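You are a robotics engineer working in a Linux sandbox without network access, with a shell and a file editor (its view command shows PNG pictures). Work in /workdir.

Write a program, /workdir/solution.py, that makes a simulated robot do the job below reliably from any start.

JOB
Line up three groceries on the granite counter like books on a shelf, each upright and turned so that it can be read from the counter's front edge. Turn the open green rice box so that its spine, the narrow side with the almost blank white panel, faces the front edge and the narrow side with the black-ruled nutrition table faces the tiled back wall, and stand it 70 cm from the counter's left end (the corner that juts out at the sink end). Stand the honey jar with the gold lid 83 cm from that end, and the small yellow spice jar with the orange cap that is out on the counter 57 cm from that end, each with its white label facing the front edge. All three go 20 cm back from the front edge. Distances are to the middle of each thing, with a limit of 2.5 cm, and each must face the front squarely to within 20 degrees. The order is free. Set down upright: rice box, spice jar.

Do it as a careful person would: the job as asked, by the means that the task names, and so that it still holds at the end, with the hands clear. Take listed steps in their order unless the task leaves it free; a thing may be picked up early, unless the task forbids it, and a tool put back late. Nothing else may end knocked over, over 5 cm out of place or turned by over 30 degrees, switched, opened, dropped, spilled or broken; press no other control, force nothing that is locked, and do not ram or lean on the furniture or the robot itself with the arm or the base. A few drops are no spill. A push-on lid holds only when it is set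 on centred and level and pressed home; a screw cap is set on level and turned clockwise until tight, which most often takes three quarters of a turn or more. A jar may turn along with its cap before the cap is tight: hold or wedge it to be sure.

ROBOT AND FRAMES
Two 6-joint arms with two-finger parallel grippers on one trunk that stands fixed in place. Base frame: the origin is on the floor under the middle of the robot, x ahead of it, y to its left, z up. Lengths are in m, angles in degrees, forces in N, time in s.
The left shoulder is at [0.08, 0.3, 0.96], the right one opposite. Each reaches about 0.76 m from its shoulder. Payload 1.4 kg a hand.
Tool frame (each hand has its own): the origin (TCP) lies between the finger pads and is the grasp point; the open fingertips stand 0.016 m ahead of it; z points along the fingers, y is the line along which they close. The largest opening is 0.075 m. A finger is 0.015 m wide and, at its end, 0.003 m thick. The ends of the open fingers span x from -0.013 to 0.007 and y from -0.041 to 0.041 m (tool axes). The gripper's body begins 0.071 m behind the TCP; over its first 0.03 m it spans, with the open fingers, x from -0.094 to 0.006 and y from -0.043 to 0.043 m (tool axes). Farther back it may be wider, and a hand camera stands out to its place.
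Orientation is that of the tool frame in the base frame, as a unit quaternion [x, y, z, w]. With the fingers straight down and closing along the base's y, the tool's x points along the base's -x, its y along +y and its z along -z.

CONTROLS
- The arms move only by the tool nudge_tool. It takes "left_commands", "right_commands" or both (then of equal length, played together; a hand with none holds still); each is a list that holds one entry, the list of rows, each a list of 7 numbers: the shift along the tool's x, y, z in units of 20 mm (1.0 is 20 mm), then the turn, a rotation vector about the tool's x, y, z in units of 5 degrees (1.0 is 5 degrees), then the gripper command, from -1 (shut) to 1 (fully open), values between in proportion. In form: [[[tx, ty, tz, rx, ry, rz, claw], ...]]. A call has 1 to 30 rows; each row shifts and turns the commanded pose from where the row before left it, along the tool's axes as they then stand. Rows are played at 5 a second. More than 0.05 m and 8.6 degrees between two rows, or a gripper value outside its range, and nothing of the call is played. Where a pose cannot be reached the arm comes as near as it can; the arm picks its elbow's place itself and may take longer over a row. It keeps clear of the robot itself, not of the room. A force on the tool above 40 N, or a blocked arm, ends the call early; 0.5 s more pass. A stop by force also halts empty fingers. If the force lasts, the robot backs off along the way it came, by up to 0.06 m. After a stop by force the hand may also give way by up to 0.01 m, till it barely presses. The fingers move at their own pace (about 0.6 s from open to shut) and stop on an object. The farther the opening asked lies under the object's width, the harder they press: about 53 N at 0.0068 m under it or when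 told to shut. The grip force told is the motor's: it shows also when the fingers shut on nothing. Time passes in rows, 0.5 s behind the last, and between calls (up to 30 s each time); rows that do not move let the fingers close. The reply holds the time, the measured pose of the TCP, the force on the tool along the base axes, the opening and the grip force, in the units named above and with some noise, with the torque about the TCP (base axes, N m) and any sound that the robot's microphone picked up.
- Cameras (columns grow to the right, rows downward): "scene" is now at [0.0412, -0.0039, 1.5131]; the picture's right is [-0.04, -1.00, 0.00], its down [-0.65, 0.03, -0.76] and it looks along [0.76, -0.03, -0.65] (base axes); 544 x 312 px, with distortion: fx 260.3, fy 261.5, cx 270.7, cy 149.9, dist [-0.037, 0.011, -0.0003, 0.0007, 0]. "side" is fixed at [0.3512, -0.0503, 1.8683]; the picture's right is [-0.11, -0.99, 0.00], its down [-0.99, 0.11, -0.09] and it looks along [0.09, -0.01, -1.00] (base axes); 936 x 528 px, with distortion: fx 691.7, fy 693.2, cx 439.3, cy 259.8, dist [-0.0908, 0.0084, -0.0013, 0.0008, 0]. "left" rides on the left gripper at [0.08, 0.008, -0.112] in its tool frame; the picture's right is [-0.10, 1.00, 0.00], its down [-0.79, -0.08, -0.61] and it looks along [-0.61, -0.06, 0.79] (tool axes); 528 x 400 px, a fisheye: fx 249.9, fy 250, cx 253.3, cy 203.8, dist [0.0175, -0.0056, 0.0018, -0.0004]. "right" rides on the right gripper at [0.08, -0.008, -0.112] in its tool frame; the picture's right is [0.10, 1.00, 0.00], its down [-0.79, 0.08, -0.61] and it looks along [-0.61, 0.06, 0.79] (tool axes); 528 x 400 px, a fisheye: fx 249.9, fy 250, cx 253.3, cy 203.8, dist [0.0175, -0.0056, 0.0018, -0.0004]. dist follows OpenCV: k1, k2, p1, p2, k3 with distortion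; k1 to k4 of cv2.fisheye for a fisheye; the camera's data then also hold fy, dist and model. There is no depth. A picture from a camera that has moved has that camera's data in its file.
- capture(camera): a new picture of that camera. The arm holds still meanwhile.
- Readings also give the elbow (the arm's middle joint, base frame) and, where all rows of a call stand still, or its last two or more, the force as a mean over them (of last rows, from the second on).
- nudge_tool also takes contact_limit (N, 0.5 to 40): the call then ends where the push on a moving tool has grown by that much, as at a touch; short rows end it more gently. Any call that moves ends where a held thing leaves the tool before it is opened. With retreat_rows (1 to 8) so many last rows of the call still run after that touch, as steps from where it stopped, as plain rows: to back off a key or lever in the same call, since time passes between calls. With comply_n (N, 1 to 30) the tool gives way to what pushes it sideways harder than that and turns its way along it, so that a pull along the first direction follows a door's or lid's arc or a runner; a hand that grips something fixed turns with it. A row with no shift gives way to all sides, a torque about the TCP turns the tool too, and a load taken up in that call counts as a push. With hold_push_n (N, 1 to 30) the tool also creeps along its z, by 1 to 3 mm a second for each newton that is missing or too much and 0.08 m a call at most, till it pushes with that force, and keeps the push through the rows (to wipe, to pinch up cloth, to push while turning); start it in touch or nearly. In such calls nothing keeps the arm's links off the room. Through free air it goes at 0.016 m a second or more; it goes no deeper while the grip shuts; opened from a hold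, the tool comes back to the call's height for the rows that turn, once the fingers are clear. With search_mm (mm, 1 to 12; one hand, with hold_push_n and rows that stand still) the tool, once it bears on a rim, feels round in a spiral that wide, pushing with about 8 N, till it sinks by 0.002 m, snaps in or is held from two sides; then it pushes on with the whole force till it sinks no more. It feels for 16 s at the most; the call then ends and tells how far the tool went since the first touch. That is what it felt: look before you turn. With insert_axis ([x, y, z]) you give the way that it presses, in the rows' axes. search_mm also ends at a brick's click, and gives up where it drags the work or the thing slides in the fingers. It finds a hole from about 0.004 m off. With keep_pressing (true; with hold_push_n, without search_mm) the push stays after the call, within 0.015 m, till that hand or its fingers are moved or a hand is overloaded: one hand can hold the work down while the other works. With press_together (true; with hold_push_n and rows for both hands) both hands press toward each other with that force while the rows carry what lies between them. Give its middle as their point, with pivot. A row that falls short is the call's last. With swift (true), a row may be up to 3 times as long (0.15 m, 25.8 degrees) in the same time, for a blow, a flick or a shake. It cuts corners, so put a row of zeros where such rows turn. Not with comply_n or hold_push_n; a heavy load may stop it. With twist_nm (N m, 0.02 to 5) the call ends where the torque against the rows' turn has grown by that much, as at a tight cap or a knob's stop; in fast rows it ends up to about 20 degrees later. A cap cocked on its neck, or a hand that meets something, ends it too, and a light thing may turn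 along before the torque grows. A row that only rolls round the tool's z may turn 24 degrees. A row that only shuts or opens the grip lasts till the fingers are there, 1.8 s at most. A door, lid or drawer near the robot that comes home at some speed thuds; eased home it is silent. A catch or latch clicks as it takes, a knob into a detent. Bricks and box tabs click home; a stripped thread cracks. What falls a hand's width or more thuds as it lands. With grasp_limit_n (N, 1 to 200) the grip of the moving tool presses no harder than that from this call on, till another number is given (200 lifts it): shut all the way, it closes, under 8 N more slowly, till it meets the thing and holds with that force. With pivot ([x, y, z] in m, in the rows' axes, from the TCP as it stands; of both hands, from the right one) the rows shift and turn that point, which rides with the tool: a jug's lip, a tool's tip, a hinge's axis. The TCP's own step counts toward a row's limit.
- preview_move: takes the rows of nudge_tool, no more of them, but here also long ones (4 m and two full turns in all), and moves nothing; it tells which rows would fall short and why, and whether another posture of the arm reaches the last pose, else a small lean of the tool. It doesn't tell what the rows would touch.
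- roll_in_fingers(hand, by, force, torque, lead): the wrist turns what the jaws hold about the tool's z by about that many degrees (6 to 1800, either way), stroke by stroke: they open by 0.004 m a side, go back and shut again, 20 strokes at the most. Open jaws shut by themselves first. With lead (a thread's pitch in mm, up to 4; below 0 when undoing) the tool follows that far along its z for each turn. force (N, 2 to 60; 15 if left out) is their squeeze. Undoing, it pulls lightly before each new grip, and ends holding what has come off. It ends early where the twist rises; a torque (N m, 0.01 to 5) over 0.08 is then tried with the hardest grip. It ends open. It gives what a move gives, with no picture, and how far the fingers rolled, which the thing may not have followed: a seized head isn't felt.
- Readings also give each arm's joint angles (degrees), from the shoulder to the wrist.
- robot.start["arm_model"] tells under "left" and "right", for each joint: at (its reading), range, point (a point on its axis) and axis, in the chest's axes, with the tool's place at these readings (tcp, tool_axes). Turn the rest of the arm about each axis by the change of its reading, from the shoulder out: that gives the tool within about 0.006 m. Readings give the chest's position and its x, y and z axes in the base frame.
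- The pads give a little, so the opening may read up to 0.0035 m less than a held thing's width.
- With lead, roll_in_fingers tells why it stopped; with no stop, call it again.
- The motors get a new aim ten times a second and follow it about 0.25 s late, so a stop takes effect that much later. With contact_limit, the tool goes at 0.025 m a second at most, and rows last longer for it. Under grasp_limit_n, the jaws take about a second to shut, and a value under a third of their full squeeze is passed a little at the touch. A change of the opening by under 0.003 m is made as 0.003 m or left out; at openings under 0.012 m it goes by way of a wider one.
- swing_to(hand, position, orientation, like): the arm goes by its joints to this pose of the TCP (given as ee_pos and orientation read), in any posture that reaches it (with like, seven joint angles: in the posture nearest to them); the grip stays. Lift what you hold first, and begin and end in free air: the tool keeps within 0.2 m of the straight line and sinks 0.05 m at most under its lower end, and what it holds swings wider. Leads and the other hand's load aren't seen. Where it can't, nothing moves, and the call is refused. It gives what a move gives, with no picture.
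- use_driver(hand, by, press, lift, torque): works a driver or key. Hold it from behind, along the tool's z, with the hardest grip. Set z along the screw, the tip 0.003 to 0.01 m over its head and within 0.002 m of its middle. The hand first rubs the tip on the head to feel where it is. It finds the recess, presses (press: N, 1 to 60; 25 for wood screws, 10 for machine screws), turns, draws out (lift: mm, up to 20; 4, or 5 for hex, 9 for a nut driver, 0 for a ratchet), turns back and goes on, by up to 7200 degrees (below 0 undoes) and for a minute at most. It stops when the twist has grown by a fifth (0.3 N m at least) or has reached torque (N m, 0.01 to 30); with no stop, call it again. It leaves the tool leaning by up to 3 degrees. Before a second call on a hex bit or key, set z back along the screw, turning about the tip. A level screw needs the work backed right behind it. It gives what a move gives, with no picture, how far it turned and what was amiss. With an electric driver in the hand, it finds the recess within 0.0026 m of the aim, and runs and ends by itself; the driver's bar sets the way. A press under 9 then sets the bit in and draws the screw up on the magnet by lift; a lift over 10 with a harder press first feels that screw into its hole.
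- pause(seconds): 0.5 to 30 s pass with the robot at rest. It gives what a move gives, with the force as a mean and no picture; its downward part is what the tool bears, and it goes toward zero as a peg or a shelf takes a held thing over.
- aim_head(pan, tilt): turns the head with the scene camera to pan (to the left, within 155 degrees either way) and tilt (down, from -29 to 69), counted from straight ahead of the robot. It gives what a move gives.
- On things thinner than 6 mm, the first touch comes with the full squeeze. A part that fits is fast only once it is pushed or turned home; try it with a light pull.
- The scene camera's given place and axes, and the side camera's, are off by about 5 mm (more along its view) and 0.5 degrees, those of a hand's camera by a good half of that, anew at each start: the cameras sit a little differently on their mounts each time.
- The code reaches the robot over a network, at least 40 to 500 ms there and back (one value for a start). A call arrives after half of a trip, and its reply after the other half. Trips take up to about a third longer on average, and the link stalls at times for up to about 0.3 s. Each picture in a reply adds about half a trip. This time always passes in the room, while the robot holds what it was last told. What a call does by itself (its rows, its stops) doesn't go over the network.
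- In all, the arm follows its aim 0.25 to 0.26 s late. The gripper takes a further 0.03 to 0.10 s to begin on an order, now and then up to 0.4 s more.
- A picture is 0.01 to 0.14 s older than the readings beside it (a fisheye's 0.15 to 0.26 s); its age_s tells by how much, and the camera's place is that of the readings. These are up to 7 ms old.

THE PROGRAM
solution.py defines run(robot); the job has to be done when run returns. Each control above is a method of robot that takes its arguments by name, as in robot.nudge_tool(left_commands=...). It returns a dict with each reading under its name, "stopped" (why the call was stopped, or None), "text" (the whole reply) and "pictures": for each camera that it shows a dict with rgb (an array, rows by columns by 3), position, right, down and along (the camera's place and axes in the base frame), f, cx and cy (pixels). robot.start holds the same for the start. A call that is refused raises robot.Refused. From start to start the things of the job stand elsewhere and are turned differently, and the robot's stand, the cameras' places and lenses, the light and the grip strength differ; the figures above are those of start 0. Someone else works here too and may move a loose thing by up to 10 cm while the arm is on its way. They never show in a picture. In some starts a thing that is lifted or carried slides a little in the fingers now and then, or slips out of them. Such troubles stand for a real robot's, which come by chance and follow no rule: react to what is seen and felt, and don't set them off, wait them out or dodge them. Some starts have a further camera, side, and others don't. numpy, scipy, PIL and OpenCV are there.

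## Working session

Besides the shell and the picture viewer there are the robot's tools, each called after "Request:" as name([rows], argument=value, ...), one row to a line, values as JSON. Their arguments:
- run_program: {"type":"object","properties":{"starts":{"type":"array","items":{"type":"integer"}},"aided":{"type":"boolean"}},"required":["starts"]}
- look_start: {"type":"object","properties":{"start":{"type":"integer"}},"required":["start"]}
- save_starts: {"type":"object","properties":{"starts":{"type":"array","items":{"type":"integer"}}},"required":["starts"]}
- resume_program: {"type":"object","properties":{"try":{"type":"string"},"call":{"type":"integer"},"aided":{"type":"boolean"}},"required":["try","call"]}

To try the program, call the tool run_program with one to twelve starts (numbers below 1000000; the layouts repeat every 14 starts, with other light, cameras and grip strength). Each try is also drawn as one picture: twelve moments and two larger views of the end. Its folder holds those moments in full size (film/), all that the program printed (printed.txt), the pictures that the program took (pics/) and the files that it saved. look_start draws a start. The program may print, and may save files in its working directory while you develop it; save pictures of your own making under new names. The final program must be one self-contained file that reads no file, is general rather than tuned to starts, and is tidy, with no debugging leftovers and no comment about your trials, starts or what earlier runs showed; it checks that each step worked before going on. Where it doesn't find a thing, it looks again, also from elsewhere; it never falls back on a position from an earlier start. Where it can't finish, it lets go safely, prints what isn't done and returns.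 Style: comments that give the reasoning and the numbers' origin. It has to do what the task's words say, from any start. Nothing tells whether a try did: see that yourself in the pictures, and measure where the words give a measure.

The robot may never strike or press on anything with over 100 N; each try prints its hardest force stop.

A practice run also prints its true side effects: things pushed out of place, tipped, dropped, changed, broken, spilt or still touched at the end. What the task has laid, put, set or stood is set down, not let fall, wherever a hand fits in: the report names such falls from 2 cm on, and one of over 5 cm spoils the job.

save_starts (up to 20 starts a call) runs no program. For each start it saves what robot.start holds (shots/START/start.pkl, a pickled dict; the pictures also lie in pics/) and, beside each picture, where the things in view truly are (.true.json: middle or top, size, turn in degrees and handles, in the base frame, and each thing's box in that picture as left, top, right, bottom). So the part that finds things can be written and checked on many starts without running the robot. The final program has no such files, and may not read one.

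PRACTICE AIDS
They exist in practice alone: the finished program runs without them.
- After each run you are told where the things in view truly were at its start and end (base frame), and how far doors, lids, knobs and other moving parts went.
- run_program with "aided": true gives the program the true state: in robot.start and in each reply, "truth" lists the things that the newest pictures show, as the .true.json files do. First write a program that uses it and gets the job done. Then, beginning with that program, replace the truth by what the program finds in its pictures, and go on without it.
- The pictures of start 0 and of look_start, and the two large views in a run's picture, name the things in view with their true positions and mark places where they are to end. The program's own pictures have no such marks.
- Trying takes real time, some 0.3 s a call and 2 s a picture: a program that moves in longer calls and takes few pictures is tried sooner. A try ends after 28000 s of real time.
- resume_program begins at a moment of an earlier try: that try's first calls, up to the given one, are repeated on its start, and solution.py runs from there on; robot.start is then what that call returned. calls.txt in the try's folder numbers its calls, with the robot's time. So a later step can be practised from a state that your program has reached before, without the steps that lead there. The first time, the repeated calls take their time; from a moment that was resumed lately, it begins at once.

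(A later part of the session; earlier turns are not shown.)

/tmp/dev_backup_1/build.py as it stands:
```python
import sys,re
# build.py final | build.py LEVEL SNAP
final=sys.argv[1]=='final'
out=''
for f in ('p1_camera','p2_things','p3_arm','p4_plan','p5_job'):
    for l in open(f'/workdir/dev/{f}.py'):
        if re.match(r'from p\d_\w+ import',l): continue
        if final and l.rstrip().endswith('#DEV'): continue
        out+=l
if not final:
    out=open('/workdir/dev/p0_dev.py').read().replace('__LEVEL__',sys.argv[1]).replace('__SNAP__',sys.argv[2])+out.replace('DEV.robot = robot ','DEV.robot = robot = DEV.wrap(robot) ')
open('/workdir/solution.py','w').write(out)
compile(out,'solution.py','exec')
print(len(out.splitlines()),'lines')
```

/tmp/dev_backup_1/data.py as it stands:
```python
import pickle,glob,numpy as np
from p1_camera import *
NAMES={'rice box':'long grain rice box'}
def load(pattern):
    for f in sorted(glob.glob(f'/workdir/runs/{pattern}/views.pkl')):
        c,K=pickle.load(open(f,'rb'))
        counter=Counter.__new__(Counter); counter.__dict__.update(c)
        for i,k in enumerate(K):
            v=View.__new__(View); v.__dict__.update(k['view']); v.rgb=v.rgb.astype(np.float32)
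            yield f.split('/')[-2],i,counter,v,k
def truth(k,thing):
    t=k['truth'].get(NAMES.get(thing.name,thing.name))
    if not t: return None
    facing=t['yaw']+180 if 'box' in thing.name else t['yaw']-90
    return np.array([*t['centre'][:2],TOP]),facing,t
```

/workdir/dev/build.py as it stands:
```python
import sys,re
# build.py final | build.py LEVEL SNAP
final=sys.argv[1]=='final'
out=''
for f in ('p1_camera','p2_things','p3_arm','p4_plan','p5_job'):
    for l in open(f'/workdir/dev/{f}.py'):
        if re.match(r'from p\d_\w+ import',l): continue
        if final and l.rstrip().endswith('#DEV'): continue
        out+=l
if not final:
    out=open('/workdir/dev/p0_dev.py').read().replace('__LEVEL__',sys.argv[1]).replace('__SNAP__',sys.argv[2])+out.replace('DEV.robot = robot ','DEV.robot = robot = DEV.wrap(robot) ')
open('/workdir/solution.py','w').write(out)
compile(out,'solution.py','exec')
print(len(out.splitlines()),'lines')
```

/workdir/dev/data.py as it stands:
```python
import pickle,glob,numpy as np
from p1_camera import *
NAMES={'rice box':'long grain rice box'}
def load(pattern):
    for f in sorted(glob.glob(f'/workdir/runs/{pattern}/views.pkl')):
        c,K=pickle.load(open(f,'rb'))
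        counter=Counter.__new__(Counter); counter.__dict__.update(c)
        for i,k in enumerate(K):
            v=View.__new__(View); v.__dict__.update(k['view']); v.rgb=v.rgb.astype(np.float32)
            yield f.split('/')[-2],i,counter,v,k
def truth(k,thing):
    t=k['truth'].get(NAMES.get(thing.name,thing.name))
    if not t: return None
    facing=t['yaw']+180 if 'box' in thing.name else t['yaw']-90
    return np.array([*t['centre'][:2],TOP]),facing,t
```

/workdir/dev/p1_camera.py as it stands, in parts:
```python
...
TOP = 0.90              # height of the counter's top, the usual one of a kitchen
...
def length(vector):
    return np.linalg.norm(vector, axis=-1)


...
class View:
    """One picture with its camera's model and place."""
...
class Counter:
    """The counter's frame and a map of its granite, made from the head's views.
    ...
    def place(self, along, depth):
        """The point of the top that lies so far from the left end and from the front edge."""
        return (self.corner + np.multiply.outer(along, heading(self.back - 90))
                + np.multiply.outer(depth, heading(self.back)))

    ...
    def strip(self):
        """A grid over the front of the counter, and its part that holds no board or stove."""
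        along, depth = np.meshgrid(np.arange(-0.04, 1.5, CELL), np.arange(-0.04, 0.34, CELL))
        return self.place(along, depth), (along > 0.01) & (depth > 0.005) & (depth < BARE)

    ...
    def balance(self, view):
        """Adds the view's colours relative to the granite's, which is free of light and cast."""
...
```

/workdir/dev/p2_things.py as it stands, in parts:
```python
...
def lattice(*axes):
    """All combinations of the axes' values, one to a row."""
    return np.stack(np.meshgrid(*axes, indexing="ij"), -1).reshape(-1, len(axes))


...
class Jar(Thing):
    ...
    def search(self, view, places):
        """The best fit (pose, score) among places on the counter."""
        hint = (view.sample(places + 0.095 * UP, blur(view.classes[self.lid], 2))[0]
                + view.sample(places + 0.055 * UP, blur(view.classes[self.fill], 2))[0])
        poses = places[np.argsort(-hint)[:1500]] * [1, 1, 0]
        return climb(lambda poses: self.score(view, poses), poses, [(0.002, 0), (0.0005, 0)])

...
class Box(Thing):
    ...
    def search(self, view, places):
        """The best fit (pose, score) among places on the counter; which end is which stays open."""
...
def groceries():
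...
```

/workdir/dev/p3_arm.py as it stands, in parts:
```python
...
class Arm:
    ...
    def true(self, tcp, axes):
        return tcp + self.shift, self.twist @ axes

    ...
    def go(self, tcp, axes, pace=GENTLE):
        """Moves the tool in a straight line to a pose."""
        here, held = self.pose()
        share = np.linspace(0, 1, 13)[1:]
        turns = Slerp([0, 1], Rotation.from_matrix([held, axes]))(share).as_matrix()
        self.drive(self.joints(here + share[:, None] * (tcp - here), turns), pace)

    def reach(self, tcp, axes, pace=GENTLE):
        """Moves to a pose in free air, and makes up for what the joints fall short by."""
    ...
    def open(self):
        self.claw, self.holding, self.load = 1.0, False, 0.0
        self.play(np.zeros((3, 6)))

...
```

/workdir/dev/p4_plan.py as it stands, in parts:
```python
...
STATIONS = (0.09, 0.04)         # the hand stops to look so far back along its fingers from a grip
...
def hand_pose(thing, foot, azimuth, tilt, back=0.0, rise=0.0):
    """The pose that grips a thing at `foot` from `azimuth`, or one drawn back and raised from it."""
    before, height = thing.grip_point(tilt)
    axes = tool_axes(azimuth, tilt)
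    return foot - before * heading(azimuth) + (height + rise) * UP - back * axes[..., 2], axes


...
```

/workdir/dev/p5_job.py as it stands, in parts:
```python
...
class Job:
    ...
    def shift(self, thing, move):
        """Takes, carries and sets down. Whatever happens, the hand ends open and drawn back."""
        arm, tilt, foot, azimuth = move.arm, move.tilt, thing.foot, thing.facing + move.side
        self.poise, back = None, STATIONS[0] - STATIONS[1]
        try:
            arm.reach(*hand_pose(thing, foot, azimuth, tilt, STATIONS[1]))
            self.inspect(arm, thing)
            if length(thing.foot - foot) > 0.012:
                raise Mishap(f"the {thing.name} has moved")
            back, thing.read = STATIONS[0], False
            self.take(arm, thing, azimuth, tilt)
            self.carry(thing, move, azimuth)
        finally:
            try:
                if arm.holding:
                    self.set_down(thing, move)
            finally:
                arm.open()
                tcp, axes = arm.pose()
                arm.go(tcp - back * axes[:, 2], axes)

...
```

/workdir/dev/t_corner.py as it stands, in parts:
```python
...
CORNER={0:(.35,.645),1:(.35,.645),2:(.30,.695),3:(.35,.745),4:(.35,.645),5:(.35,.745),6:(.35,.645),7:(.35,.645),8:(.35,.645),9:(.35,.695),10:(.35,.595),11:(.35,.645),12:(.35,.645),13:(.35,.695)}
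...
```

Request:
run_program(starts=[49,52,54,59], aided=true)

```text
start 49: the program ran to its end; ended at 269 s after 147 calls; force stops 0; side effects: none; picture: runs/014_start49/film.png
truly, at the start (base frame, m): long grain rice box middle [0.501, -0.052, 0.985], turned -90.0 degrees; counter front strip top [0.48, -0.35, 0.9], turned -90.0 degrees; honey jar middle [0.547, -0.299, 0.948], turned -136.0 degrees; spice jar middle [0.54, 0.217, 0.95], turned -56.0 degrees; lid middle [0.547, -0.299, 0.992], turned -136.0 degrees; lid middle [0.54, 0.217, 0.994], turned -56.0 degrees; top left drawer unit drawer middle [0.593, 0.39, 0.78], slid to 0.0 (shut 0.0, open 0.475); kitchen scale tare button middle [0.654, 0.465, 0.919], slid to -0.0 (shut 0.0, open 0.002); second left drawer unit drawer middle [0.593, 0.39, 0.636], slid to 0.0 (shut 0.0, open 0.475); right pan cupboard door middle [0.394, -0.221, 0.511], turned to 0.0 degrees (shut 0.0, open 108.0); water jug middle [0.72, 0.29, 0.972], turned 110.0 degrees; top right drawer unit drawer middle [0.593, -0.6, 0.78], slid to 0.0 (shut 0.0, open 0.475)
truly, at the end (base frame, m): long grain rice box middle [0.544, -0.052, 0.985], turned -1.0 degrees; counter front strip top [0.48, -0.35, 0.9], turned -90.0 degrees; honey jar middle [0.55, -0.18, 0.948], turned -88.0 degrees; spice jar middle [0.55, 0.084, 0.95], turned -87.0 degrees
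truly, parts that move: top left drawer unit drawer slides from 0 (shut) to 475 (open) mm: 0 at the start, 0 to 0 on the way, 0 at the end; kitchen scale tare button slides from 0 (shut) to 2 (open) mm: -0 at the start, -0 to -0 on the way, -0 at the end; second left drawer unit drawer slides from 0 (shut) to 475 (open) mm: 0 at the start, 0 to 0 on the way, 0 at the end; right pan cupboard door turns from 0 (shut) to 108 (open) degrees: 0 at the start, 0 to 0 on the way, 0 at the end; top right drawer unit drawer slides from 0 (shut) to 475 (open) mm: 0 at the start, 0 to 0 on the way, 0 at the end; left stove knob turns from 0 (shut) to 165 (open) degrees: 0 at the start, 0 to 0 on the way, 0 at the end; second right drawer unit drawer slides from 0 (shut) to 475 (open) mm: 0 at the start, 0 to 0 on the way, 0 at the end
 12.6 corner [0.352 0.647 0.9  ] 0.05635886933485151
 49.7 lookout rice box [ 0.498 -0.048  0.9  ] 90.2 False ([0.501, -0.052, 0.985], -90.0, 0, 0.9)
 49.7 lookout honey jar [ 0.549 -0.301  0.9  ] 133.0 False ([0.547, -0.299, 0.948], -136.0, 0, 0.9)
 49.7 lookout spice jar [0.541 0.216 0.9  ] 208.0 False ([0.54, 0.217, 0.95], -56.0, 0, 0.9)
 49.7 FAULT rice box belief off by [0.011 0.031 0.   ] blind True
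Looking again: the rice box has moved.
128.6 FAULT honey jar belief off by [-0.027  0.042  0.   ] blind True
192.4 FAULT spice jar belief off by [ 0.045 -0.084  0.   ] blind False
Looking again: the spice jar has moved.
Done: the rice box stands 69.9 cm from the left end and 19.2 cm from the front edge, turned by -0 degrees.
Done: the honey jar stands 82.6 cm from the left end and 19.8 cm from the front edge, turned by 3 degrees.
Done: the spice jar stands 56.4 cm from the left end and 19.9 cm from the front edge, turned by 1 degrees.
269.2 END grips [1, 1, 1]

start 52: the program ran to its end; ended at 396 s after 197 calls; force stops 0; side effects: none; picture: runs/014_start52/film.png
truly, at the start (base frame, m): long grain rice box middle [0.469, -0.14, 0.985], turned -90.0 degrees; counter front strip top [0.48, -0.4, 0.9], turned -90.0 degrees; honey jar middle [0.547, -0.388, 0.948], turned -105.0 degrees; spice jar middle [0.562, 0.179, 0.95], turned 150.0 degrees; lid middle [0.547, -0.388, 0.992], turned -105.0 degrees; lid middle [0.562, 0.179, 0.994], turned 150.0 degrees; top left drawer unit drawer middle [0.593, 0.34, 0.78], slid to 0.0 (shut 0.0, open 0.475); kitchen scale tare button middle [0.654, 0.415, 0.919], slid to -0.0 (shut 0.0, open 0.002); second left drawer unit drawer middle [0.593, 0.34, 0.636], slid to 0.0 (shut 0.0, open 0.475); right pan cupboard door middle [0.394, -0.271, 0.511], turned to 0.0 degrees (shut 0.0, open 108.0); water jug middle [0.72, 0.24, 0.972], turned 110.0 degrees
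truly, at the end (base frame, m): long grain rice box middle [0.543, -0.095, 0.985], turned 1.0 degrees; counter front strip top [0.48, -0.4, 0.9], turned -90.0 degrees; honey jar middle [0.55, -0.222, 0.948], turned -91.0 degrees; spice jar middle [0.543, 0.031, 0.95], turned -84.0 degrees
truly, parts that move: top left drawer unit drawer slides from 0 (shut) to 475 (open) mm: 0 at the start, 0 to 0 on the way, 0 at the end; kitchen scale tare button slides from 0 (shut) to 2 (open) mm: -0 at the start, -0 to -0 on the way, -0 at the end; second left drawer unit drawer slides from 0 (shut) to 475 (open) mm: 0 at the start, 0 to 0 on the way, 0 at the end; right pan cupboard door turns from 0 (shut) to 108 (open) degrees: 0 at the start, 0 to 0 on the way, 0 at the end; top right drawer unit drawer slides from 0 (shut) to 475 (open) mm: 0 at the start, 0 to 0 on the way, 0 at the end; left stove knob turns from 0 (shut) to 165 (open) degrees: 0 at the start, 0 to 0 on the way, 0 at the end; second right drawer unit drawer slides from 0 (shut) to 475 (open) mm: 0 at the start, 0 to 0 on the way, 0 at the end; blender speed dial turns from 0 (shut) to 120 (open) degrees: 0 at the start, 0 to 0 on the way, 0 at the end
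 13.2 corner [0.348 0.599 0.9  ] 0.16336803541336664
 53.3 lookout rice box [ 0.466 -0.137  0.9  ] 90.3 False ([0.469, -0.14, 0.985], -90.0, 0, 0.9)
 53.3 lookout honey jar [ 0.542 -0.392  0.9  ] 151.0 False ([0.547, -0.388, 0.948], -105.0, 0, 0.9)
 53.3 lookout spice jar [0.561 0.18  0.9  ] 60.0 False ([0.562, 0.179, 0.95], 150.0, 0, 0.9)
 53.3 FAULT rice box belief off by [-0.045  0.04   0.   ] blind True
Looking again: the left hand does not see the rice box where it should be.
187.1 FAULT honey jar belief off by [-0.033  0.074  0.   ] blind True
260.1 FAULT spice jar belief off by [-0.092 -0.016  0.   ] blind False
Looking again: the spice jar has moved.
Done: the rice box stands 69.4 cm from the left end and 19.1 cm from the front edge, turned by 2 degrees.
Done: the honey jar stands 81.9 cm from the left end and 19.8 cm from the front edge, turned by -0 degrees.
Done: the spice jar stands 56.7 cm from the left end and 19.1 cm from the front edge, turned by 5 degrees.
395.2 END grips [2, 1, 2]

start 54: the program ran to its end; ended at 300 s after 151 calls; force stops 0; side effects: none; picture: runs/014_start54/film.png
truly, at the start (base frame, m): long grain rice box middle [0.459, -0.067, 0.985], turned -90.0 degrees; counter front strip top [0.48, -0.35, 0.9], turned -90.0 degrees; honey jar middle [0.528, -0.249, 0.948], turned 173.0 degrees; spice jar middle [0.511, 0.214, 0.95], turned -96.0 degrees; lid middle [0.511, 0.214, 0.994], turned -96.0 degrees; lid middle [0.528, -0.249, 0.992], turned 173.0 degrees; top left drawer unit drawer middle [0.593, 0.39, 0.78], slid to 0.0 (shut 0.0, open 0.475); kitchen scale tare button middle [0.654, 0.465, 0.919], slid to -0.0 (shut 0.0, open 0.002); second left drawer unit drawer middle [0.593, 0.39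, 0.636], slid to 0.0 (shut 0.0, open 0.475); right pan cupboard door middle [0.394, -0.221, 0.511], turned to 0.0 degrees (shut 0.0, open 108.0); water jug middle [0.72, 0.29, 0.972], turned 110.0 degrees; top right drawer unit drawer middle [0.593, -0.6, 0.78], slid to 0.0 (shut 0.0, open 0.475)
truly, at the end (base frame, m): long grain rice box middle [0.543, -0.051, 0.985], turned 0.0 degrees; counter front strip top [0.48, -0.35, 0.9], turned -90.0 degrees; honey jar middle [0.55, -0.176, 0.948], turned -89.0 degrees; spice jar middle [0.549, 0.082, 0.95], turned -90.0 degrees
truly, parts that move: top left drawer unit drawer slides from 0 (shut) to 475 (open) mm: 0 at the start, 0 to 0 on the way, 0 at the end; kitchen scale tare button slides from 0 (shut) to 2 (open) mm: -0 at the start, -0 to -0 on the way, -0 at the end; second left drawer unit drawer slides from 0 (shut) to 475 (open) mm: 0 at the start, 0 to 0 on the way, 0 at the end; right pan cupboard door turns from 0 (shut) to 108 (open) degrees: 0 at the start, 0 to 0 on the way, 0 at the end; top right drawer unit drawer slides from 0 (shut) to 475 (open) mm: 0 at the start, 0 to 0 on the way, 0 at the end; left stove knob turns from 0 (shut) to 165 (open) degrees: 0 at the start, 0 to 0 on the way, 0 at the end
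 12.7 corner [0.349 0.648 0.9  ] 0.006255480288549264
 51.9 lookout rice box [ 0.456 -0.062  0.9  ] 91.0 False ([0.459, -0.067, 0.985], -90.0, 0, 0.9)
 51.9 lookout honey jar None None True ([0.528, -0.249, 0.948], 173.0, 0, 0.9)
 51.9 lookout spice jar [0.51  0.215 0.9  ] 176.0 False ([0.511, 0.214, 0.95], -96.0, 0, 0.9)
 68.1 lookout honey jar [ 0.528 -0.247  0.9  ] 83.0 False ([0.528, -0.249, 0.948], 173.0, 0, 0.9)
 68.1 FAULT rice box belief off by [ 0.038 -0.003  0.   ] blind True
Looking again: the rice box has moved.
149.6 FAULT honey jar belief off by [-0.015  0.062  0.   ] blind True
222.3 FAULT spice jar belief off by [-0.029  0.013  0.   ] blind False
Looking again: the spice jar has moved.
Done: the rice box stands 69.8 cm from the left end and 19.1 cm from the front edge, turned by -0 degrees.
Done: the honey jar stands 82.1 cm from the left end and 19.9 cm from the front edge, turned by 2 degrees.
Done: the spice jar stands 56.5 cm from the left end and 19.8 cm from the front edge, turned by -0 degrees.
297.6 END grips [1, 1, 1]

start 59: the program ran to its end; ended at 334 s after 164 calls; force stops 0; side effects: none; picture: runs/014_start59/film.png
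truly, at the start (base frame, m): long grain rice box middle [0.477, 0.003, 0.985], turned -90.0 degrees; counter front strip top [0.48, -0.25, 0.9], turned -90.0 degrees; honey jar middle [0.511, -0.299, 0.948], turned 56.0 degrees; spice jar middle [0.521, 0.31, 0.95], turned -35.0 degrees; lid middle [0.511, -0.299, 0.992], turned 56.0 degrees; lid middle [0.521, 0.31, 0.994], turned -35.0 degrees; top left drawer unit drawer middle [0.593, 0.49, 0.78], slid to 0.0 (shut 0.0, open 0.475); top right drawer unit drawer middle [0.593, -0.5, 0.78], slid to 0.0 (shut 0.0, open 0.475); left pan cupboard door middle [0.394, 0.121, 0.511], turned to 0.0 degrees (shut 0.0, open 108.0); right pan cupboard door middle [0.394, -0.121, 0.511], turned to 0.0 degrees (shut 0.0, open 108.0); second left drawer unit drawer middle [0.593, 0.49, 0.636], slid to 0.0 (shut 0.0, open 0.475); second right drawer unit drawer middle [0.593, -0.5, 0.636], slid to 0.0 (shut 0.0, open 0.475); water jug middle [0.72, 0.39, 0.972], turned 110.0 degrees; left stove knob middle [0.654, -0.56, 0.958], turned to 0.0 degrees (shut 0.0, open 165.0); kitchen scale tare button middle [0.654, 0.565, 0.919], slid to -0.0 (shut 0.0, open 0.002)
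truly, at the end (base frame, m): long grain rice box middle [0.542, 0.053, 0.985], turned 0.0 degrees; counter front strip top [0.48, -0.25, 0.9], turned -90.0 degrees; honey jar middle [0.552, -0.08, 0.948], turned -89.0 degrees; spice jar middle [0.548, 0.187, 0.95], turned -90.0 degrees
truly, parts that move: top left drawer unit drawer slides from 0 (shut) to 475 (open) mm: 0 at the start, 0 to 0 on the way, 0 at the end; top right drawer unit drawer slides from 0 (shut) to 475 (open) mm: 0 at the start, 0 to 0 on the way, 0 at the end; left pan cupboard door turns from 0 (shut) to 108 (open) degrees: 0 at the start, 0 to 0 on the way, 0 at the end; right pan cupboard door turns from 0 (shut) to 108 (open) degrees: 0 at the start, 0 to 0 on the way, 0 at the end; second left drawer unit drawer slides from 0 (shut) to 475 (open) mm: 0 at the start, 0 to 0 on the way, 0 at the end; second right drawer unit drawer slides from 0 (shut) to 475 (open) mm: 0 at the start, 0 to 0 on the way, 0 at the end; left stove knob turns from 0 (shut) to 165 (open) degrees: 0 at the start, 0 to 0 on the way, 0 at the end; kitchen scale tare button slides from 0 (shut) to 2 (open) mm: -0 at the start, -0 to -0 on the way, -0 at the end
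 13.0 corner [0.348 0.746 0.9  ] 0.06279037620441016
 52.8 lookout rice box [0.471 0.007 0.9  ] 91.0 False ([0.477, 0.003, 0.985], -90.0, 0, 0.9)
 52.8 lookout honey jar [ 0.508 -0.297  0.9  ] 331.0 False ([0.511, -0.299, 0.948], 56.0, 0, 0.9)
 52.8 lookout spice jar [0.519 0.309 0.9  ] 234.0 False ([0.521, 0.31, 0.95], -35.0, 0, 0.9)
 52.8 FAULT rice box belief off by [-0.054  0.03   0.   ] blind False
Looking again: the rice box has moved.
125.9 FAULT honey jar belief off by [-0.027 -0.021  0.   ] blind True
266.9 FAULT spice jar belief off by [-0.035  0.067  0.   ] blind True
Done: the rice box stands 69.4 cm from the left end and 19.0 cm from the front edge, turned by 1 degrees.
Done: the honey jar stands 82.5 cm from the left end and 20.1 cm from the front edge, turned by 1 degrees.
Done: the spice jar stands 56.0 cm from the left end and 19.7 cm from the front edge, turned by -2 degrees.
333.5 END grips [1, 2, 1]
```

```bash
cd /workdir; for r in 49 52 54; do grep -A9 "FAULT rice" runs/014_start$r/log.txt | grep -v "reach\|transit" | cut -c1-150; done; grep -h "inspect rice" runs/01[0-4]*/log.txt | sed -E 's/.*\] ([0-9.]+) err ([^ ]+) ([^ ]+) .* ruling (.*)/\1 \2 \3 \4/' | python3 -c "
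import sys,numpy as np
A=np.array([[float(x) if x!='None' else -1 for x in l.split()] for l in sys.stdin]); e=np.hypot(A[:,1],A[:,2]); print(len(A),'scores',np.sort(A[:,0])[:12],'err',np.sort(e)[-10:].round(1),'ruling',np.sort(A[:,3])[-6:])"
```

```text
 49.7 FAULT rice box belief off by [0.011 0.031 0.   ] blind True
 49.7 rice box left az -90 -> 0 tilt 62 to [ 0.545 -0.046] 180 via [ 0.487 -0.032  0.5  ]
 61.7   located (195, 201) shift [ 3.974  5.804 -1.464] change [5.48  0.697 0.765] twist [0.004 0.607 0.185]
 61.7   inspect rice box [ 0.502 -0.049 90.2  ] 0.62 err 1.4 3.2 0 ruling 0.0036656617
 61.7 rice box left az -90 -> 0 tilt 62 to [ 0.545 -0.046] 180 via [ 0.484 -0.048  0.5  ]
 66.6     sight rice box True True
 66.6 MISHAP the rice box has moved
 53.3 FAULT rice box belief off by [-0.045  0.04   0.   ] blind True
 53.3 rice box left az -90 -> 0 tilt 70 to [ 0.543 -0.094] 180 via [ 0.442 -0.095  0.5  ]
 64.8   located (119, 137) shift [0.103 2.066 2.08 ] change [ 4.776  1.735 -2.894] twist [-0.009 -6.412 -0.885]
 64.8   inspect rice box [ 0.424 -0.122 90.3  ] 0.22 err -45.4 18.4 0 ruling 0.06798096
 64.8 MISHAP the left hand does not see the rice box where it should be
 73.7   glimpse rice box [ 0.468 -0.139 90.   ] 0.69 err -0.9 1.1 0
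 73.7   glimpse honey jar [ 0.546 -0.387] 0.69 err -0.7 0.8 -165
 73.7   glimpse spice jar [0.561 0.18 ] 0.62 err -0.8 1.3 -60
 68.1 FAULT rice box belief off by [ 0.038 -0.003  0.   ] blind True
 68.1 rice box left az -89 -> 0 tilt 62 to [ 0.543 -0.045] 180 via [ 0.478 -0.055  0.5  ]
 77.7   located (92, 110) shift [ 1.755  3.329 -2.771] change [ 4.388 -1.642 -1.357] twist [2.239 1.918 1.727]
 77.7   inspect rice box [ 0.462 -0.055 91.   ] 0.46 err 3.3 12.1 1 ruling 0.0024564976
 77.7 rice box left az -89 -> 0 tilt 62 to [ 0.543 -0.045] 180 via [ 0.462 -0.05   0.5  ]
 88.1     sight rice box True True
 88.1 MISHAP the rice box has moved
100 scores [0.22 0.46 0.5  0.5  0.51 0.51 0.51 0.52 0.53 0.53 0.54 0.55] err [ 4.   4.2  4.4  4.4  4.7  4.7  4.9  5.  12.5 49. ] ruling [0.00896744 0.00899851 0.00996373 0.01025532 0.01061667 0.06798096]
```

```bash
cd /workdir; grep -A14 "FAULT rice" runs/014_start49/log.txt | cut -c1-150;  grep -A14 "FAULT rice" runs/014_start54/log.txt | cut -c1-150; cd dev; python3 -c "
from data import *
for r in ('014_start49','014_start54'):
  print([(i,k['time'],k['cam']) for run,i,c,v,k in load(r) if i<10])
"
```

```text
 49.7 FAULT rice box belief off by [0.011 0.031 0.   ] blind True
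 49.7 rice box left az -90 -> 0 tilt 62 to [ 0.545 -0.046] 180 via [ 0.487 -0.032  0.5  ]
 49.7   transit 63 ease 0.023 0.076
 61.7   located (195, 201) shift [ 3.974  5.804 -1.464] change [5.48  0.697 0.765] twist [0.004 0.607 0.185]
 61.7   inspect rice box [ 0.502 -0.049 90.2  ] 0.62 err 1.4 3.2 0 ruling 0.0036656617
 61.7 rice box left az -90 -> 0 tilt 62 to [ 0.545 -0.046] 180 via [ 0.484 -0.048  0.5  ]
 61.7   transit 63 ease 0.024 0.066
 66.6     sight rice box True True
 66.6 MISHAP the rice box has moved
 66.6   transit 0 ease 0.066 0.072
 74.0   glimpse rice box [ 0.502 -0.052 89.2  ] 0.8 err 1.4 0.2 -1
 74.0   glimpse honey jar [ 0.55  -0.299] 0.77 err 3.2 -0.2 -134
 74.0   glimpse spice jar [0.543 0.218] 0.65 err 3.1 0.8 146
 74.0 rice box left az -91 -> 0 tilt 62 to [ 0.545 -0.046] 180 via [ 0.484 -0.048  0.5  ]
 74.0   transit 63 ease 0.024 0.077
 68.1 FAULT rice box belief off by [ 0.038 -0.003  0.   ] blind True
 68.1 rice box left az -89 -> 0 tilt 62 to [ 0.543 -0.045] 180 via [ 0.478 -0.055  0.5  ]
 68.1   transit 62 ease 0.024 0.074
 77.7   located (92, 110) shift [ 1.755  3.329 -2.771] change [ 4.388 -1.642 -1.357] twist [2.239 1.918 1.727]
 77.7   inspect rice box [ 0.462 -0.055 91.   ] 0.46 err 3.3 12.1 1 ruling 0.0024564976
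 77.7 rice box left az -89 -> 0 tilt 62 to [ 0.543 -0.045] 180 via [ 0.462 -0.05   0.5  ]
 77.7   transit 28 ease 0.023 0.066
 88.1     sight rice box True True
 88.1 MISHAP the rice box has moved
 88.1   transit 13 ease 0.058 0.072
 97.3   glimpse rice box [ 0.46  -0.066 89.8  ] 0.86 err 0.6 1.4 -0
 97.3   glimpse honey jar [ 0.528 -0.249] 0.68 err -0.4 0.4 -83
 97.3   glimpse spice jar [0.511 0.216] 0.68 err -0.5 1.9 -174
 97.3 rice box left az -90 -> 0 tilt 62 to [ 0.543 -0.045] 180 via [ 0.462 -0.05   0.5  ]
 97.3   transit 13 ease 0.024 0.065
[(0, 12.6, 'scene'), (1, 12.6, 'scene'), (2, 12.6, 'scene'), (3, 12.6, 'scene'), (4, 41.4, 'left'), (5, 61.7, 'left'), (6, 66.6, 'scene'), (7, 74.0, 'scene'), (8, 81.1, 'scene'), (9, 83.8, 'scene')]
[(0, 12.7, 'scene'), (1, 12.7, 'scene'), (2, 12.7, 'scene'), (3, 12.7, 'scene'), (4, 43.5, 'left'), (5, 60.9, 'right'), (6, 77.7, 'left'), (7, 88.1, 'scene'), (8, 97.3, 'scene'), (9, 106.1, 'scene')]
```

```bash
cd /workdir/dev; python3 - <<'E'
def sub(f,a,b):
    s=open(f).read(); assert s.count(a)==1,(f,a,s.count(a)); open(f,'w').write(s.replace(a,b))
sub('p5_job.py','''        try:
            arm.reach(*hand_pose(thing, foot, azimuth, tilt, STATIONS[1]))
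''','''        arm.go(*hand_pose(thing, foot, azimuth, tilt, STATIONS[0]))     # in line before the fingers pass the thing
        try:
            arm.reach(*hand_pose(thing, foot, azimuth, tilt, STATIONS[1]))
''')
E
python3 build.py 0 0; cat t_find.py | head -40; ls ../shots/0 ../shots/0/pics
```

```text
1405 lines
import pickle,sys,glob,time
sys.path.insert(0,'dev')
from p2_things import *
import collections
np.set_printoptions(precision=1,suppress=True,linewidth=200)
TN={'rice box':'long grain rice box'}
S=collections.defaultdict(list)
for f in sorted(glob.glob('dev/loc*.pkl')):
    C,D,_=pickle.load(open(f,'rb'))
    allp=C.place(*lattice(np.arange(0,1.5,.005),np.arange(0.01,.45,.005)).T)
    for k,d in enumerate(D):
        if d['cam']=='scene' and k not in(0,4,5): continue
        v=C.balance(d['view'])
        for th in groceries()[:int(sys.argv[1])]:
            t=d['truth'][TN.get(th.name,th.name)]; c=np.array(t['centre']); c[2]=TOP
            if d['cam']!='scene' and d['tag']!=t['name']: continue
            pl=allp if d['cam']=='scene' else c+[.013,.02,0]+lattice(np.arange(-.12,.12,.003),np.arange(-.12,.12,.003),[0])
            t0=time.time(); p,sc=th.search(v,pl); t0=time.time()-t0
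            e=np.r_[p[:2]-c[:2],0]; h=bearing(c-v.position); ey=wrap(2*(p[2]-t['yaw']))/2 if th.name=='rice box' else 0
            if th.name!='rice box':
                m=th.label_misfit(v,np.r_[p[:2],TOP]); f0=np.argmin(m); ey=wrap(f0-(t['yaw']-90)); amb=(m-m.min())[np.abs(wrap(np.arange(360)-f0))>15].min()
                if d['cam']!='scene' and (abs(ey)>4 or amb<.05): print('   yaw',f,k,th.name,'rel',round(wrap(t['yaw']-90-h-180)),'err',ey,'amb',amb.round(3),m.min().round(2))
            elif d['cam']!='scene':
                S['ruling',d['cam']=='left'].append([th.ruling(v,np.r_[p[:2],TOP],p[2]%180+(0 if d['cam']=='left' else 180)) or np.nan])
            far=pl[length(pl-c)>.07]; _,sc2=th.search(v,far[length(far-c)>.1])
            r=[e@heading(h)*1000,e@heading(h+90)*1000,ey,sc,sc2,t0]
            S[th.name,d['cam']=='scene'].append(r)
            if length(e)>.006 or (abs(ey)>4 and th.name=='rice box'): print(f,k,d['cam'],th.name,np.round(r,2))
np.set_printoptions(precision=2)
for k,v in sorted(S.items()):
    v=np.array(v); print(k,len(v),'med',np.median(v,0),'sd',v.std(0),'\n      min',v.min(0),'max',v.max(0))
../shots/0:
pics
start.pkl

../shots/0/pics:
000_left.json
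000_left.png
000_left.true.json
000_right.json
000_right.png
000_right.true.json
000_scene.json
000_scene.png
000_scene.true.json
000_side.json
000_side.png
000_side.true.json
```

Request:
save_starts(starts=[1000,1001,1002,1003,1004,1005,1006,1007,1008,1009,1010,1011,1012,1013,1014,1015,1016,1017,1018,1019])

```text
shots/1000: start.pkl, pics/000_scene.true.json, pics/000_right.true.json, pics/000_left.true.json, pics/000_side.true.json
shots/1001: start.pkl, pics/000_scene.true.json, pics/000_right.true.json, pics/000_left.true.json, pics/000_side.true.json
shots/1002: start.pkl, pics/000_scene.true.json, pics/000_right.true.json, pics/000_left.true.json, pics/000_side.true.json
shots/1003: start.pkl, pics/000_scene.true.json, pics/000_right.true.json, pics/000_left.true.json, pics/000_side.true.json
shots/1004: start.pkl, pics/000_scene.true.json, pics/000_right.true.json, pics/000_left.true.json, pics/000_side.true.json
shots/1005: start.pkl, pics/000_scene.true.json, pics/000_right.true.json, pics/000_left.true.json, pics/000_side.true.json
shots/1006: start.pkl, pics/000_scene.true.json, pics/000_right.true.json, pics/000_left.true.json, pics/000_side.true.json
shots/1007: start.pkl, pics/000_scene.true.json, pics/000_right.true.json, pics/000_left.true.json, pics/000_side.true.json
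shots/1008: start.pkl, pics/000_scene.true.json, pics/000_right.true.json, pics/000_left.true.json, pics/000_side.true.json
shots/1009: start.pkl, pics/000_scene.true.json, pics/000_right.true.json, pics/000_left.true.json, pics/000_side.true.json
shots/1010: start.pkl, pics/000_scene.true.json, pics/000_right.true.json, pics/000_left.true.json, pics/000_side.true.json
shots/1011: start.pkl, pics/000_scene.true.json, pics/000_right.true.json, pics/000_left.true.json, pics/000_side.true.json
shots/1012: start.pkl, pics/000_scene.true.json, pics/000_right.true.json, pics/000_left.true.json, pics/000_side.true.json
shots/1013: start.pkl, pics/000_scene.true.json, pics/000_right.true.json, pics/000_left.true.json, pics/000_side.true.json
shots/1014: start.pkl, pics/000_scene.true.json, pics/000_right.true.json, pics/000_left.true.json, pics/000_side.true.json
shots/1015: start.pkl, pics/000_scene.true.json, pics/000_right.true.json, pics/000_left.true.json, pics/000_side.true.json
shots/1016: start.pkl, pics/000_scene.true.json, pics/000_right.true.json, pics/000_left.true.json, pics/000_side.true.json
shots/1017: start.pkl, pics/000_scene.true.json, pics/000_right.true.json, pics/000_left.true.json, pics/000_side.true.json
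shots/1018: start.pkl, pics/000_scene.true.json, pics/000_right.true.json, pics/000_left.true.json, pics/000_side.true.json
shots/1019: start.pkl, pics/000_scene.true.json, pics/000_right.true.json, pics/000_left.true.json, pics/000_side.true.json
```

Request:
save_starts(starts=[1020,1021,1022,1023,1024,1025,1026,1027,1028,1029,1030,1031,1032,1033,1034,1035,1036,1037,1038,1039])

```text
shots/1020: start.pkl, pics/000_scene.true.json, pics/000_right.true.json, pics/000_left.true.json, pics/000_side.true.json
shots/1021: start.pkl, pics/000_scene.true.json, pics/000_right.true.json, pics/000_left.true.json, pics/000_side.true.json
shots/1022: start.pkl, pics/000_scene.true.json, pics/000_right.true.json, pics/000_left.true.json, pics/000_side.true.json
shots/1023: start.pkl, pics/000_scene.true.json, pics/000_right.true.json, pics/000_left.true.json, pics/000_side.true.json
shots/1024: start.pkl, pics/000_scene.true.json, pics/000_right.true.json, pics/000_left.true.json, pics/000_side.true.json
shots/1025: start.pkl, pics/000_scene.true.json, pics/000_right.true.json, pics/000_left.true.json, pics/000_side.true.json
shots/1026: start.pkl, pics/000_scene.true.json, pics/000_right.true.json, pics/000_left.true.json, pics/000_side.true.json
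shots/1027: start.pkl, pics/000_scene.true.json, pics/000_right.true.json, pics/000_left.true.json, pics/000_side.true.json
shots/1028: start.pkl, pics/000_scene.true.json, pics/000_right.true.json, pics/000_left.true.json, pics/000_side.true.json
shots/1029: start.pkl, pics/000_scene.true.json, pics/000_right.true.json, pics/000_left.true.json, pics/000_side.true.json
shots/1030: start.pkl, pics/000_scene.true.json, pics/000_right.true.json, pics/000_left.true.json, pics/000_side.true.json
shots/1031: start.pkl, pics/000_scene.true.json, pics/000_right.true.json, pics/000_left.true.json, pics/000_side.true.json
shots/1032: start.pkl, pics/000_scene.true.json, pics/000_right.true.json, pics/000_left.true.json, pics/000_side.true.json
shots/1033: start.pkl, pics/000_scene.true.json, pics/000_right.true.json, pics/000_left.true.json, pics/000_side.true.json
shots/1034: start.pkl, pics/000_scene.true.json, pics/000_right.true.json, pics/000_left.true.json, pics/000_side.true.json
shots/1035: start.pkl, pics/000_scene.true.json, pics/000_right.true.json, pics/000_left.true.json, pics/000_side.true.json
shots/1036: start.pkl, pics/000_scene.true.json, pics/000_right.true.json, pics/000_left.true.json, pics/000_side.true.json
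shots/1037: start.pkl, pics/000_scene.true.json, pics/000_right.true.json, pics/000_left.true.json, pics/000_side.true.json
shots/1038: start.pkl, pics/000_scene.true.json, pics/000_right.true.json, pics/000_left.true.json, pics/000_side.true.json
shots/1039: start.pkl, pics/000_scene.true.json, pics/000_right.true.json, pics/000_left.true.json, pics/000_side.true.json
```

Request:
save_starts(starts=[1040,1041,1042,1043,1044,1045,1046,1047,1048,1049,1050,1051,1052,1053,1054,1055,1056,1057,1058,1059])

```text
shots/1040: start.pkl, pics/000_scene.true.json, pics/000_right.true.json, pics/000_left.true.json, pics/000_side.true.json
shots/1041: start.pkl, pics/000_scene.true.json, pics/000_right.true.json, pics/000_left.true.json, pics/000_side.true.json
shots/1042: start.pkl, pics/000_scene.true.json, pics/000_right.true.json, pics/000_left.true.json, pics/000_side.true.json
shots/1043: start.pkl, pics/000_scene.true.json, pics/000_right.true.json, pics/000_left.true.json, pics/000_side.true.json
shots/1044: start.pkl, pics/000_scene.true.json, pics/000_right.true.json, pics/000_left.true.json, pics/000_side.true.json
shots/1045: start.pkl, pics/000_scene.true.json, pics/000_right.true.json, pics/000_left.true.json, pics/000_side.true.json
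shots/1046: start.pkl, pics/000_scene.true.json, pics/000_right.true.json, pics/000_left.true.json, pics/000_side.true.json
shots/1047: start.pkl, pics/000_scene.true.json, pics/000_right.true.json, pics/000_left.true.json, pics/000_side.true.json
shots/1048: start.pkl, pics/000_scene.true.json, pics/000_right.true.json, pics/000_left.true.json, pics/000_side.true.json
shots/1049: start.pkl, pics/000_scene.true.json, pics/000_right.true.json, pics/000_left.true.json, pics/000_side.true.json
shots/1050: start.pkl, pics/000_scene.true.json, pics/000_right.true.json, pics/000_left.true.json, pics/000_side.true.json
shots/1051: start.pkl, pics/000_scene.true.json, pics/000_right.true.json, pics/000_left.true.json, pics/000_side.true.json
shots/1052: start.pkl, pics/000_scene.true.json, pics/000_right.true.json, pics/000_left.true.json, pics/000_side.true.json
shots/1053: start.pkl, pics/000_scene.true.json, pics/000_right.true.json, pics/000_left.true.json, pics/000_side.true.json
shots/1054: start.pkl, pics/000_scene.true.json, pics/000_right.true.json, pics/000_left.true.json, pics/000_side.true.json
shots/1055: start.pkl, pics/000_scene.true.json, pics/000_right.true.json, pics/000_left.true.json, pics/000_side.true.json
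shots/1056: start.pkl, pics/000_scene.true.json, pics/000_right.true.json, pics/000_left.true.json, pics/000_side.true.json
shots/1057: start.pkl, pics/000_scene.true.json, pics/000_right.true.json, pics/000_left.true.json, pics/000_side.true.json
shots/1058: start.pkl, pics/000_scene.true.json, pics/000_right.true.json, pics/000_left.true.json, pics/000_side.true.json
shots/1059: start.pkl, pics/000_scene.true.json, pics/000_right.true.json, pics/000_left.true.json, pics/000_side.true.json
```

```bash
cd /workdir/dev; cat > t_light.py <<'E'
import sys,glob,json,pickle,builtins
class D:
    def log(s,*a,**k): pass
    def err(s,*a): return ''
builtins.DEV=D()
from p2_things import *
from t_corner import CORNER
np.set_printoptions(precision=2,suppress=True,linewidth=200)
R=[]
for d in sorted(glob.glob('/workdir/shots/*'),key=lambda d:int(d.split('/')[-1]))[int(sys.argv[1])::2]:
    s=int(d.split('/')[-1]); v=View(pickle.load(open(d+'/start.pkl','rb'))['pictures']['scene'])
    T=json.load(open(d+'/pics/000_scene.true.json')); T={t['name']:t for t in (T if isinstance(T,list) else T['things'])}
    C=Counter.__new__(Counter); C.corner=np.array([*CORNER[s%14],TOP]); C.back=0.; C.points,C.bare=C.strip(); C.balance(v)
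    allp=C.place(*lattice(np.arange(0,1.5,.005),np.arange(.01,.4,.005)).T); row=[s]
    for th,n in zip(groceries(),('long grain rice box','honey jar','spice jar')):
        if n not in T: row+=[np.nan]*3; continue
        c=np.r_[T[n]['centre'][:2],TOP]; p,sc=th.search(v,allp); _,sc2=th.search(v,allp[length(allp-c)>.16])
        row+=[sc,length(p[:2]-c[:2])*100,sc2]
    R.append(row)
np.save(f'/tmp/light{sys.argv[1]}.npy',R)
E
(OMP_NUM_THREADS=1 python3 t_light.py 0 & OMP_NUM_THREADS=1 python3 t_light.py 1; wait); python3 -c "
import numpy as np
np.set_printoptions(precision=2,suppress=True,linewidth=200)
R=np.r_[np.load('/tmp/light0.npy'),np.load('/tmp/light1.npy')]; print(len(R))
for i,n in enumerate(('box','honey','spice')):
    A=R[:,[0,1+3*i,2+3*i,3+3*i]]; print(n,'lowest',A[np.argsort(A[:,1])[:5]].tolist().__repr__()[:0],[(int(a[0]),round(a[1],2),round(a[2],1)) for a in A[np.argsort(A[:,1])[:6]].tolist()],'max err cm',np.nanmax(A[:,2]).round(1),'rivals',[(int(a[0]),round(a[3],2)) for a in A[np.argsort(-A[:,3])[:4]].tolist()])
"
```

```text
74
box lowest  [(1056, 0.66, 0.2), (1012, 0.66, 0.8), (1004, 0.67, 0.3), (1000, 0.68, 0.3), (1042, 0.68, 1.2), (1036, 0.68, 1.1)] max err cm 1.8 rivals [(1023, 0.34), (0, 0.33), (1016, 0.33), (1022, 0.33)]
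honey lowest  [(1004, 0.16, 56.3), (1018, 0.17, 55.6), (10, 0.17, 55.8), (1032, 0.18, 56.0), (4, 0.21, 60.8), (1, 0.21, 62.8)] max err cm 105.8 rivals [(1007, 0.3), (1025, 0.3), (9, 0.29), (1013, 0.29)]
spice lowest  [(1041, 0.4, 0.5), (1027, 0.42, 1.7), (1055, 0.47, 0.4), (1013, 0.47, 0.1), (5, 0.55, 0.3), (1049, 0.61, 0.8)] max err cm 1.7 rivals [(3, 0.37), (1039, 0.35), (1011, 0.35), (1025, 0.33)]
```

```bash
cd /workdir; python3 - <<'E'
import cv2,numpy as np
ims=[cv2.imread(f'shots/{s}/pics/000_scene.png') for s in (1004,1018,1041,1027,1055,1013)]
cv2.imwrite('/tmp/m.png',np.vstack([np.hstack(ims[:3]),np.hstack(ims[3:])]))
R=np.r_[np.load('/tmp/light0.npy'),np.load('/tmp/light1.npy')]
for k in range(14):
    A=R[R[:,0]%14==k]; print(k,'box',A[:,1].min().round(2),'honey',np.sort(A[:,4]).round(2),'spice',np.sort(A[:,7]).round(2))
E
```

```text
0 box 0.68 honey [0.68 0.7  0.7  0.72 0.74] spice [0.67 0.67 0.68 0.68 0.71]
1 box 0.77 honey [0.21 0.23 0.25 0.26 0.28] spice [0.69 0.69 0.71 0.71 0.72]
2 box 0.75 honey [0.66 0.66 0.66 0.7  0.72] spice [0.65 0.66 0.67 0.67 0.69]
3 box 0.83 honey [0.56 0.58 0.59 0.6  0.61] spice [0.66 0.67 0.68 0.7  0.73]
4 box 0.66 honey [0.21 0.23 0.24 0.27 0.28] spice [0.66 0.66 0.67 0.67 0.69]
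5 box 0.74 honey [0.68 0.69 0.71 0.72 0.72] spice [0.4  0.42 0.47 0.47 0.55]
6 box 0.66 honey [0.72 0.72 0.74 0.74 0.76 0.77] spice [0.62 0.64 0.65 0.65 0.66 0.66]
7 box 0.75 honey [0.76 0.77 0.77 0.78 0.8  0.82] spice [0.66 0.67 0.68 0.69 0.7  0.7 ]
8 box 0.7 honey [0.71 0.74 0.74 0.75 0.75 0.76] spice [0.62 0.62 0.65 0.65 0.66 0.67]
9 box 0.72 honey [0.65 0.66 0.67 0.69 0.7  0.72] spice [0.65 0.66 0.66 0.67 0.68 0.7 ]
10 box 0.67 honey [0.16 0.17 0.17 0.18 0.25] spice [0.62 0.64 0.64 0.64 0.65]
11 box 0.7 honey [0.23 0.24 0.24 0.25 0.28] spice [0.67 0.67 0.7  0.71 0.72]
12 box 0.78 honey [0.63 0.67 0.67 0.69 0.69] spice [0.65 0.67 0.68 0.69 0.7 ]
13 box 0.76 honey [0.44 0.5  0.52 0.54 0.58] spice [0.61 0.62 0.63 0.63 0.64]
```

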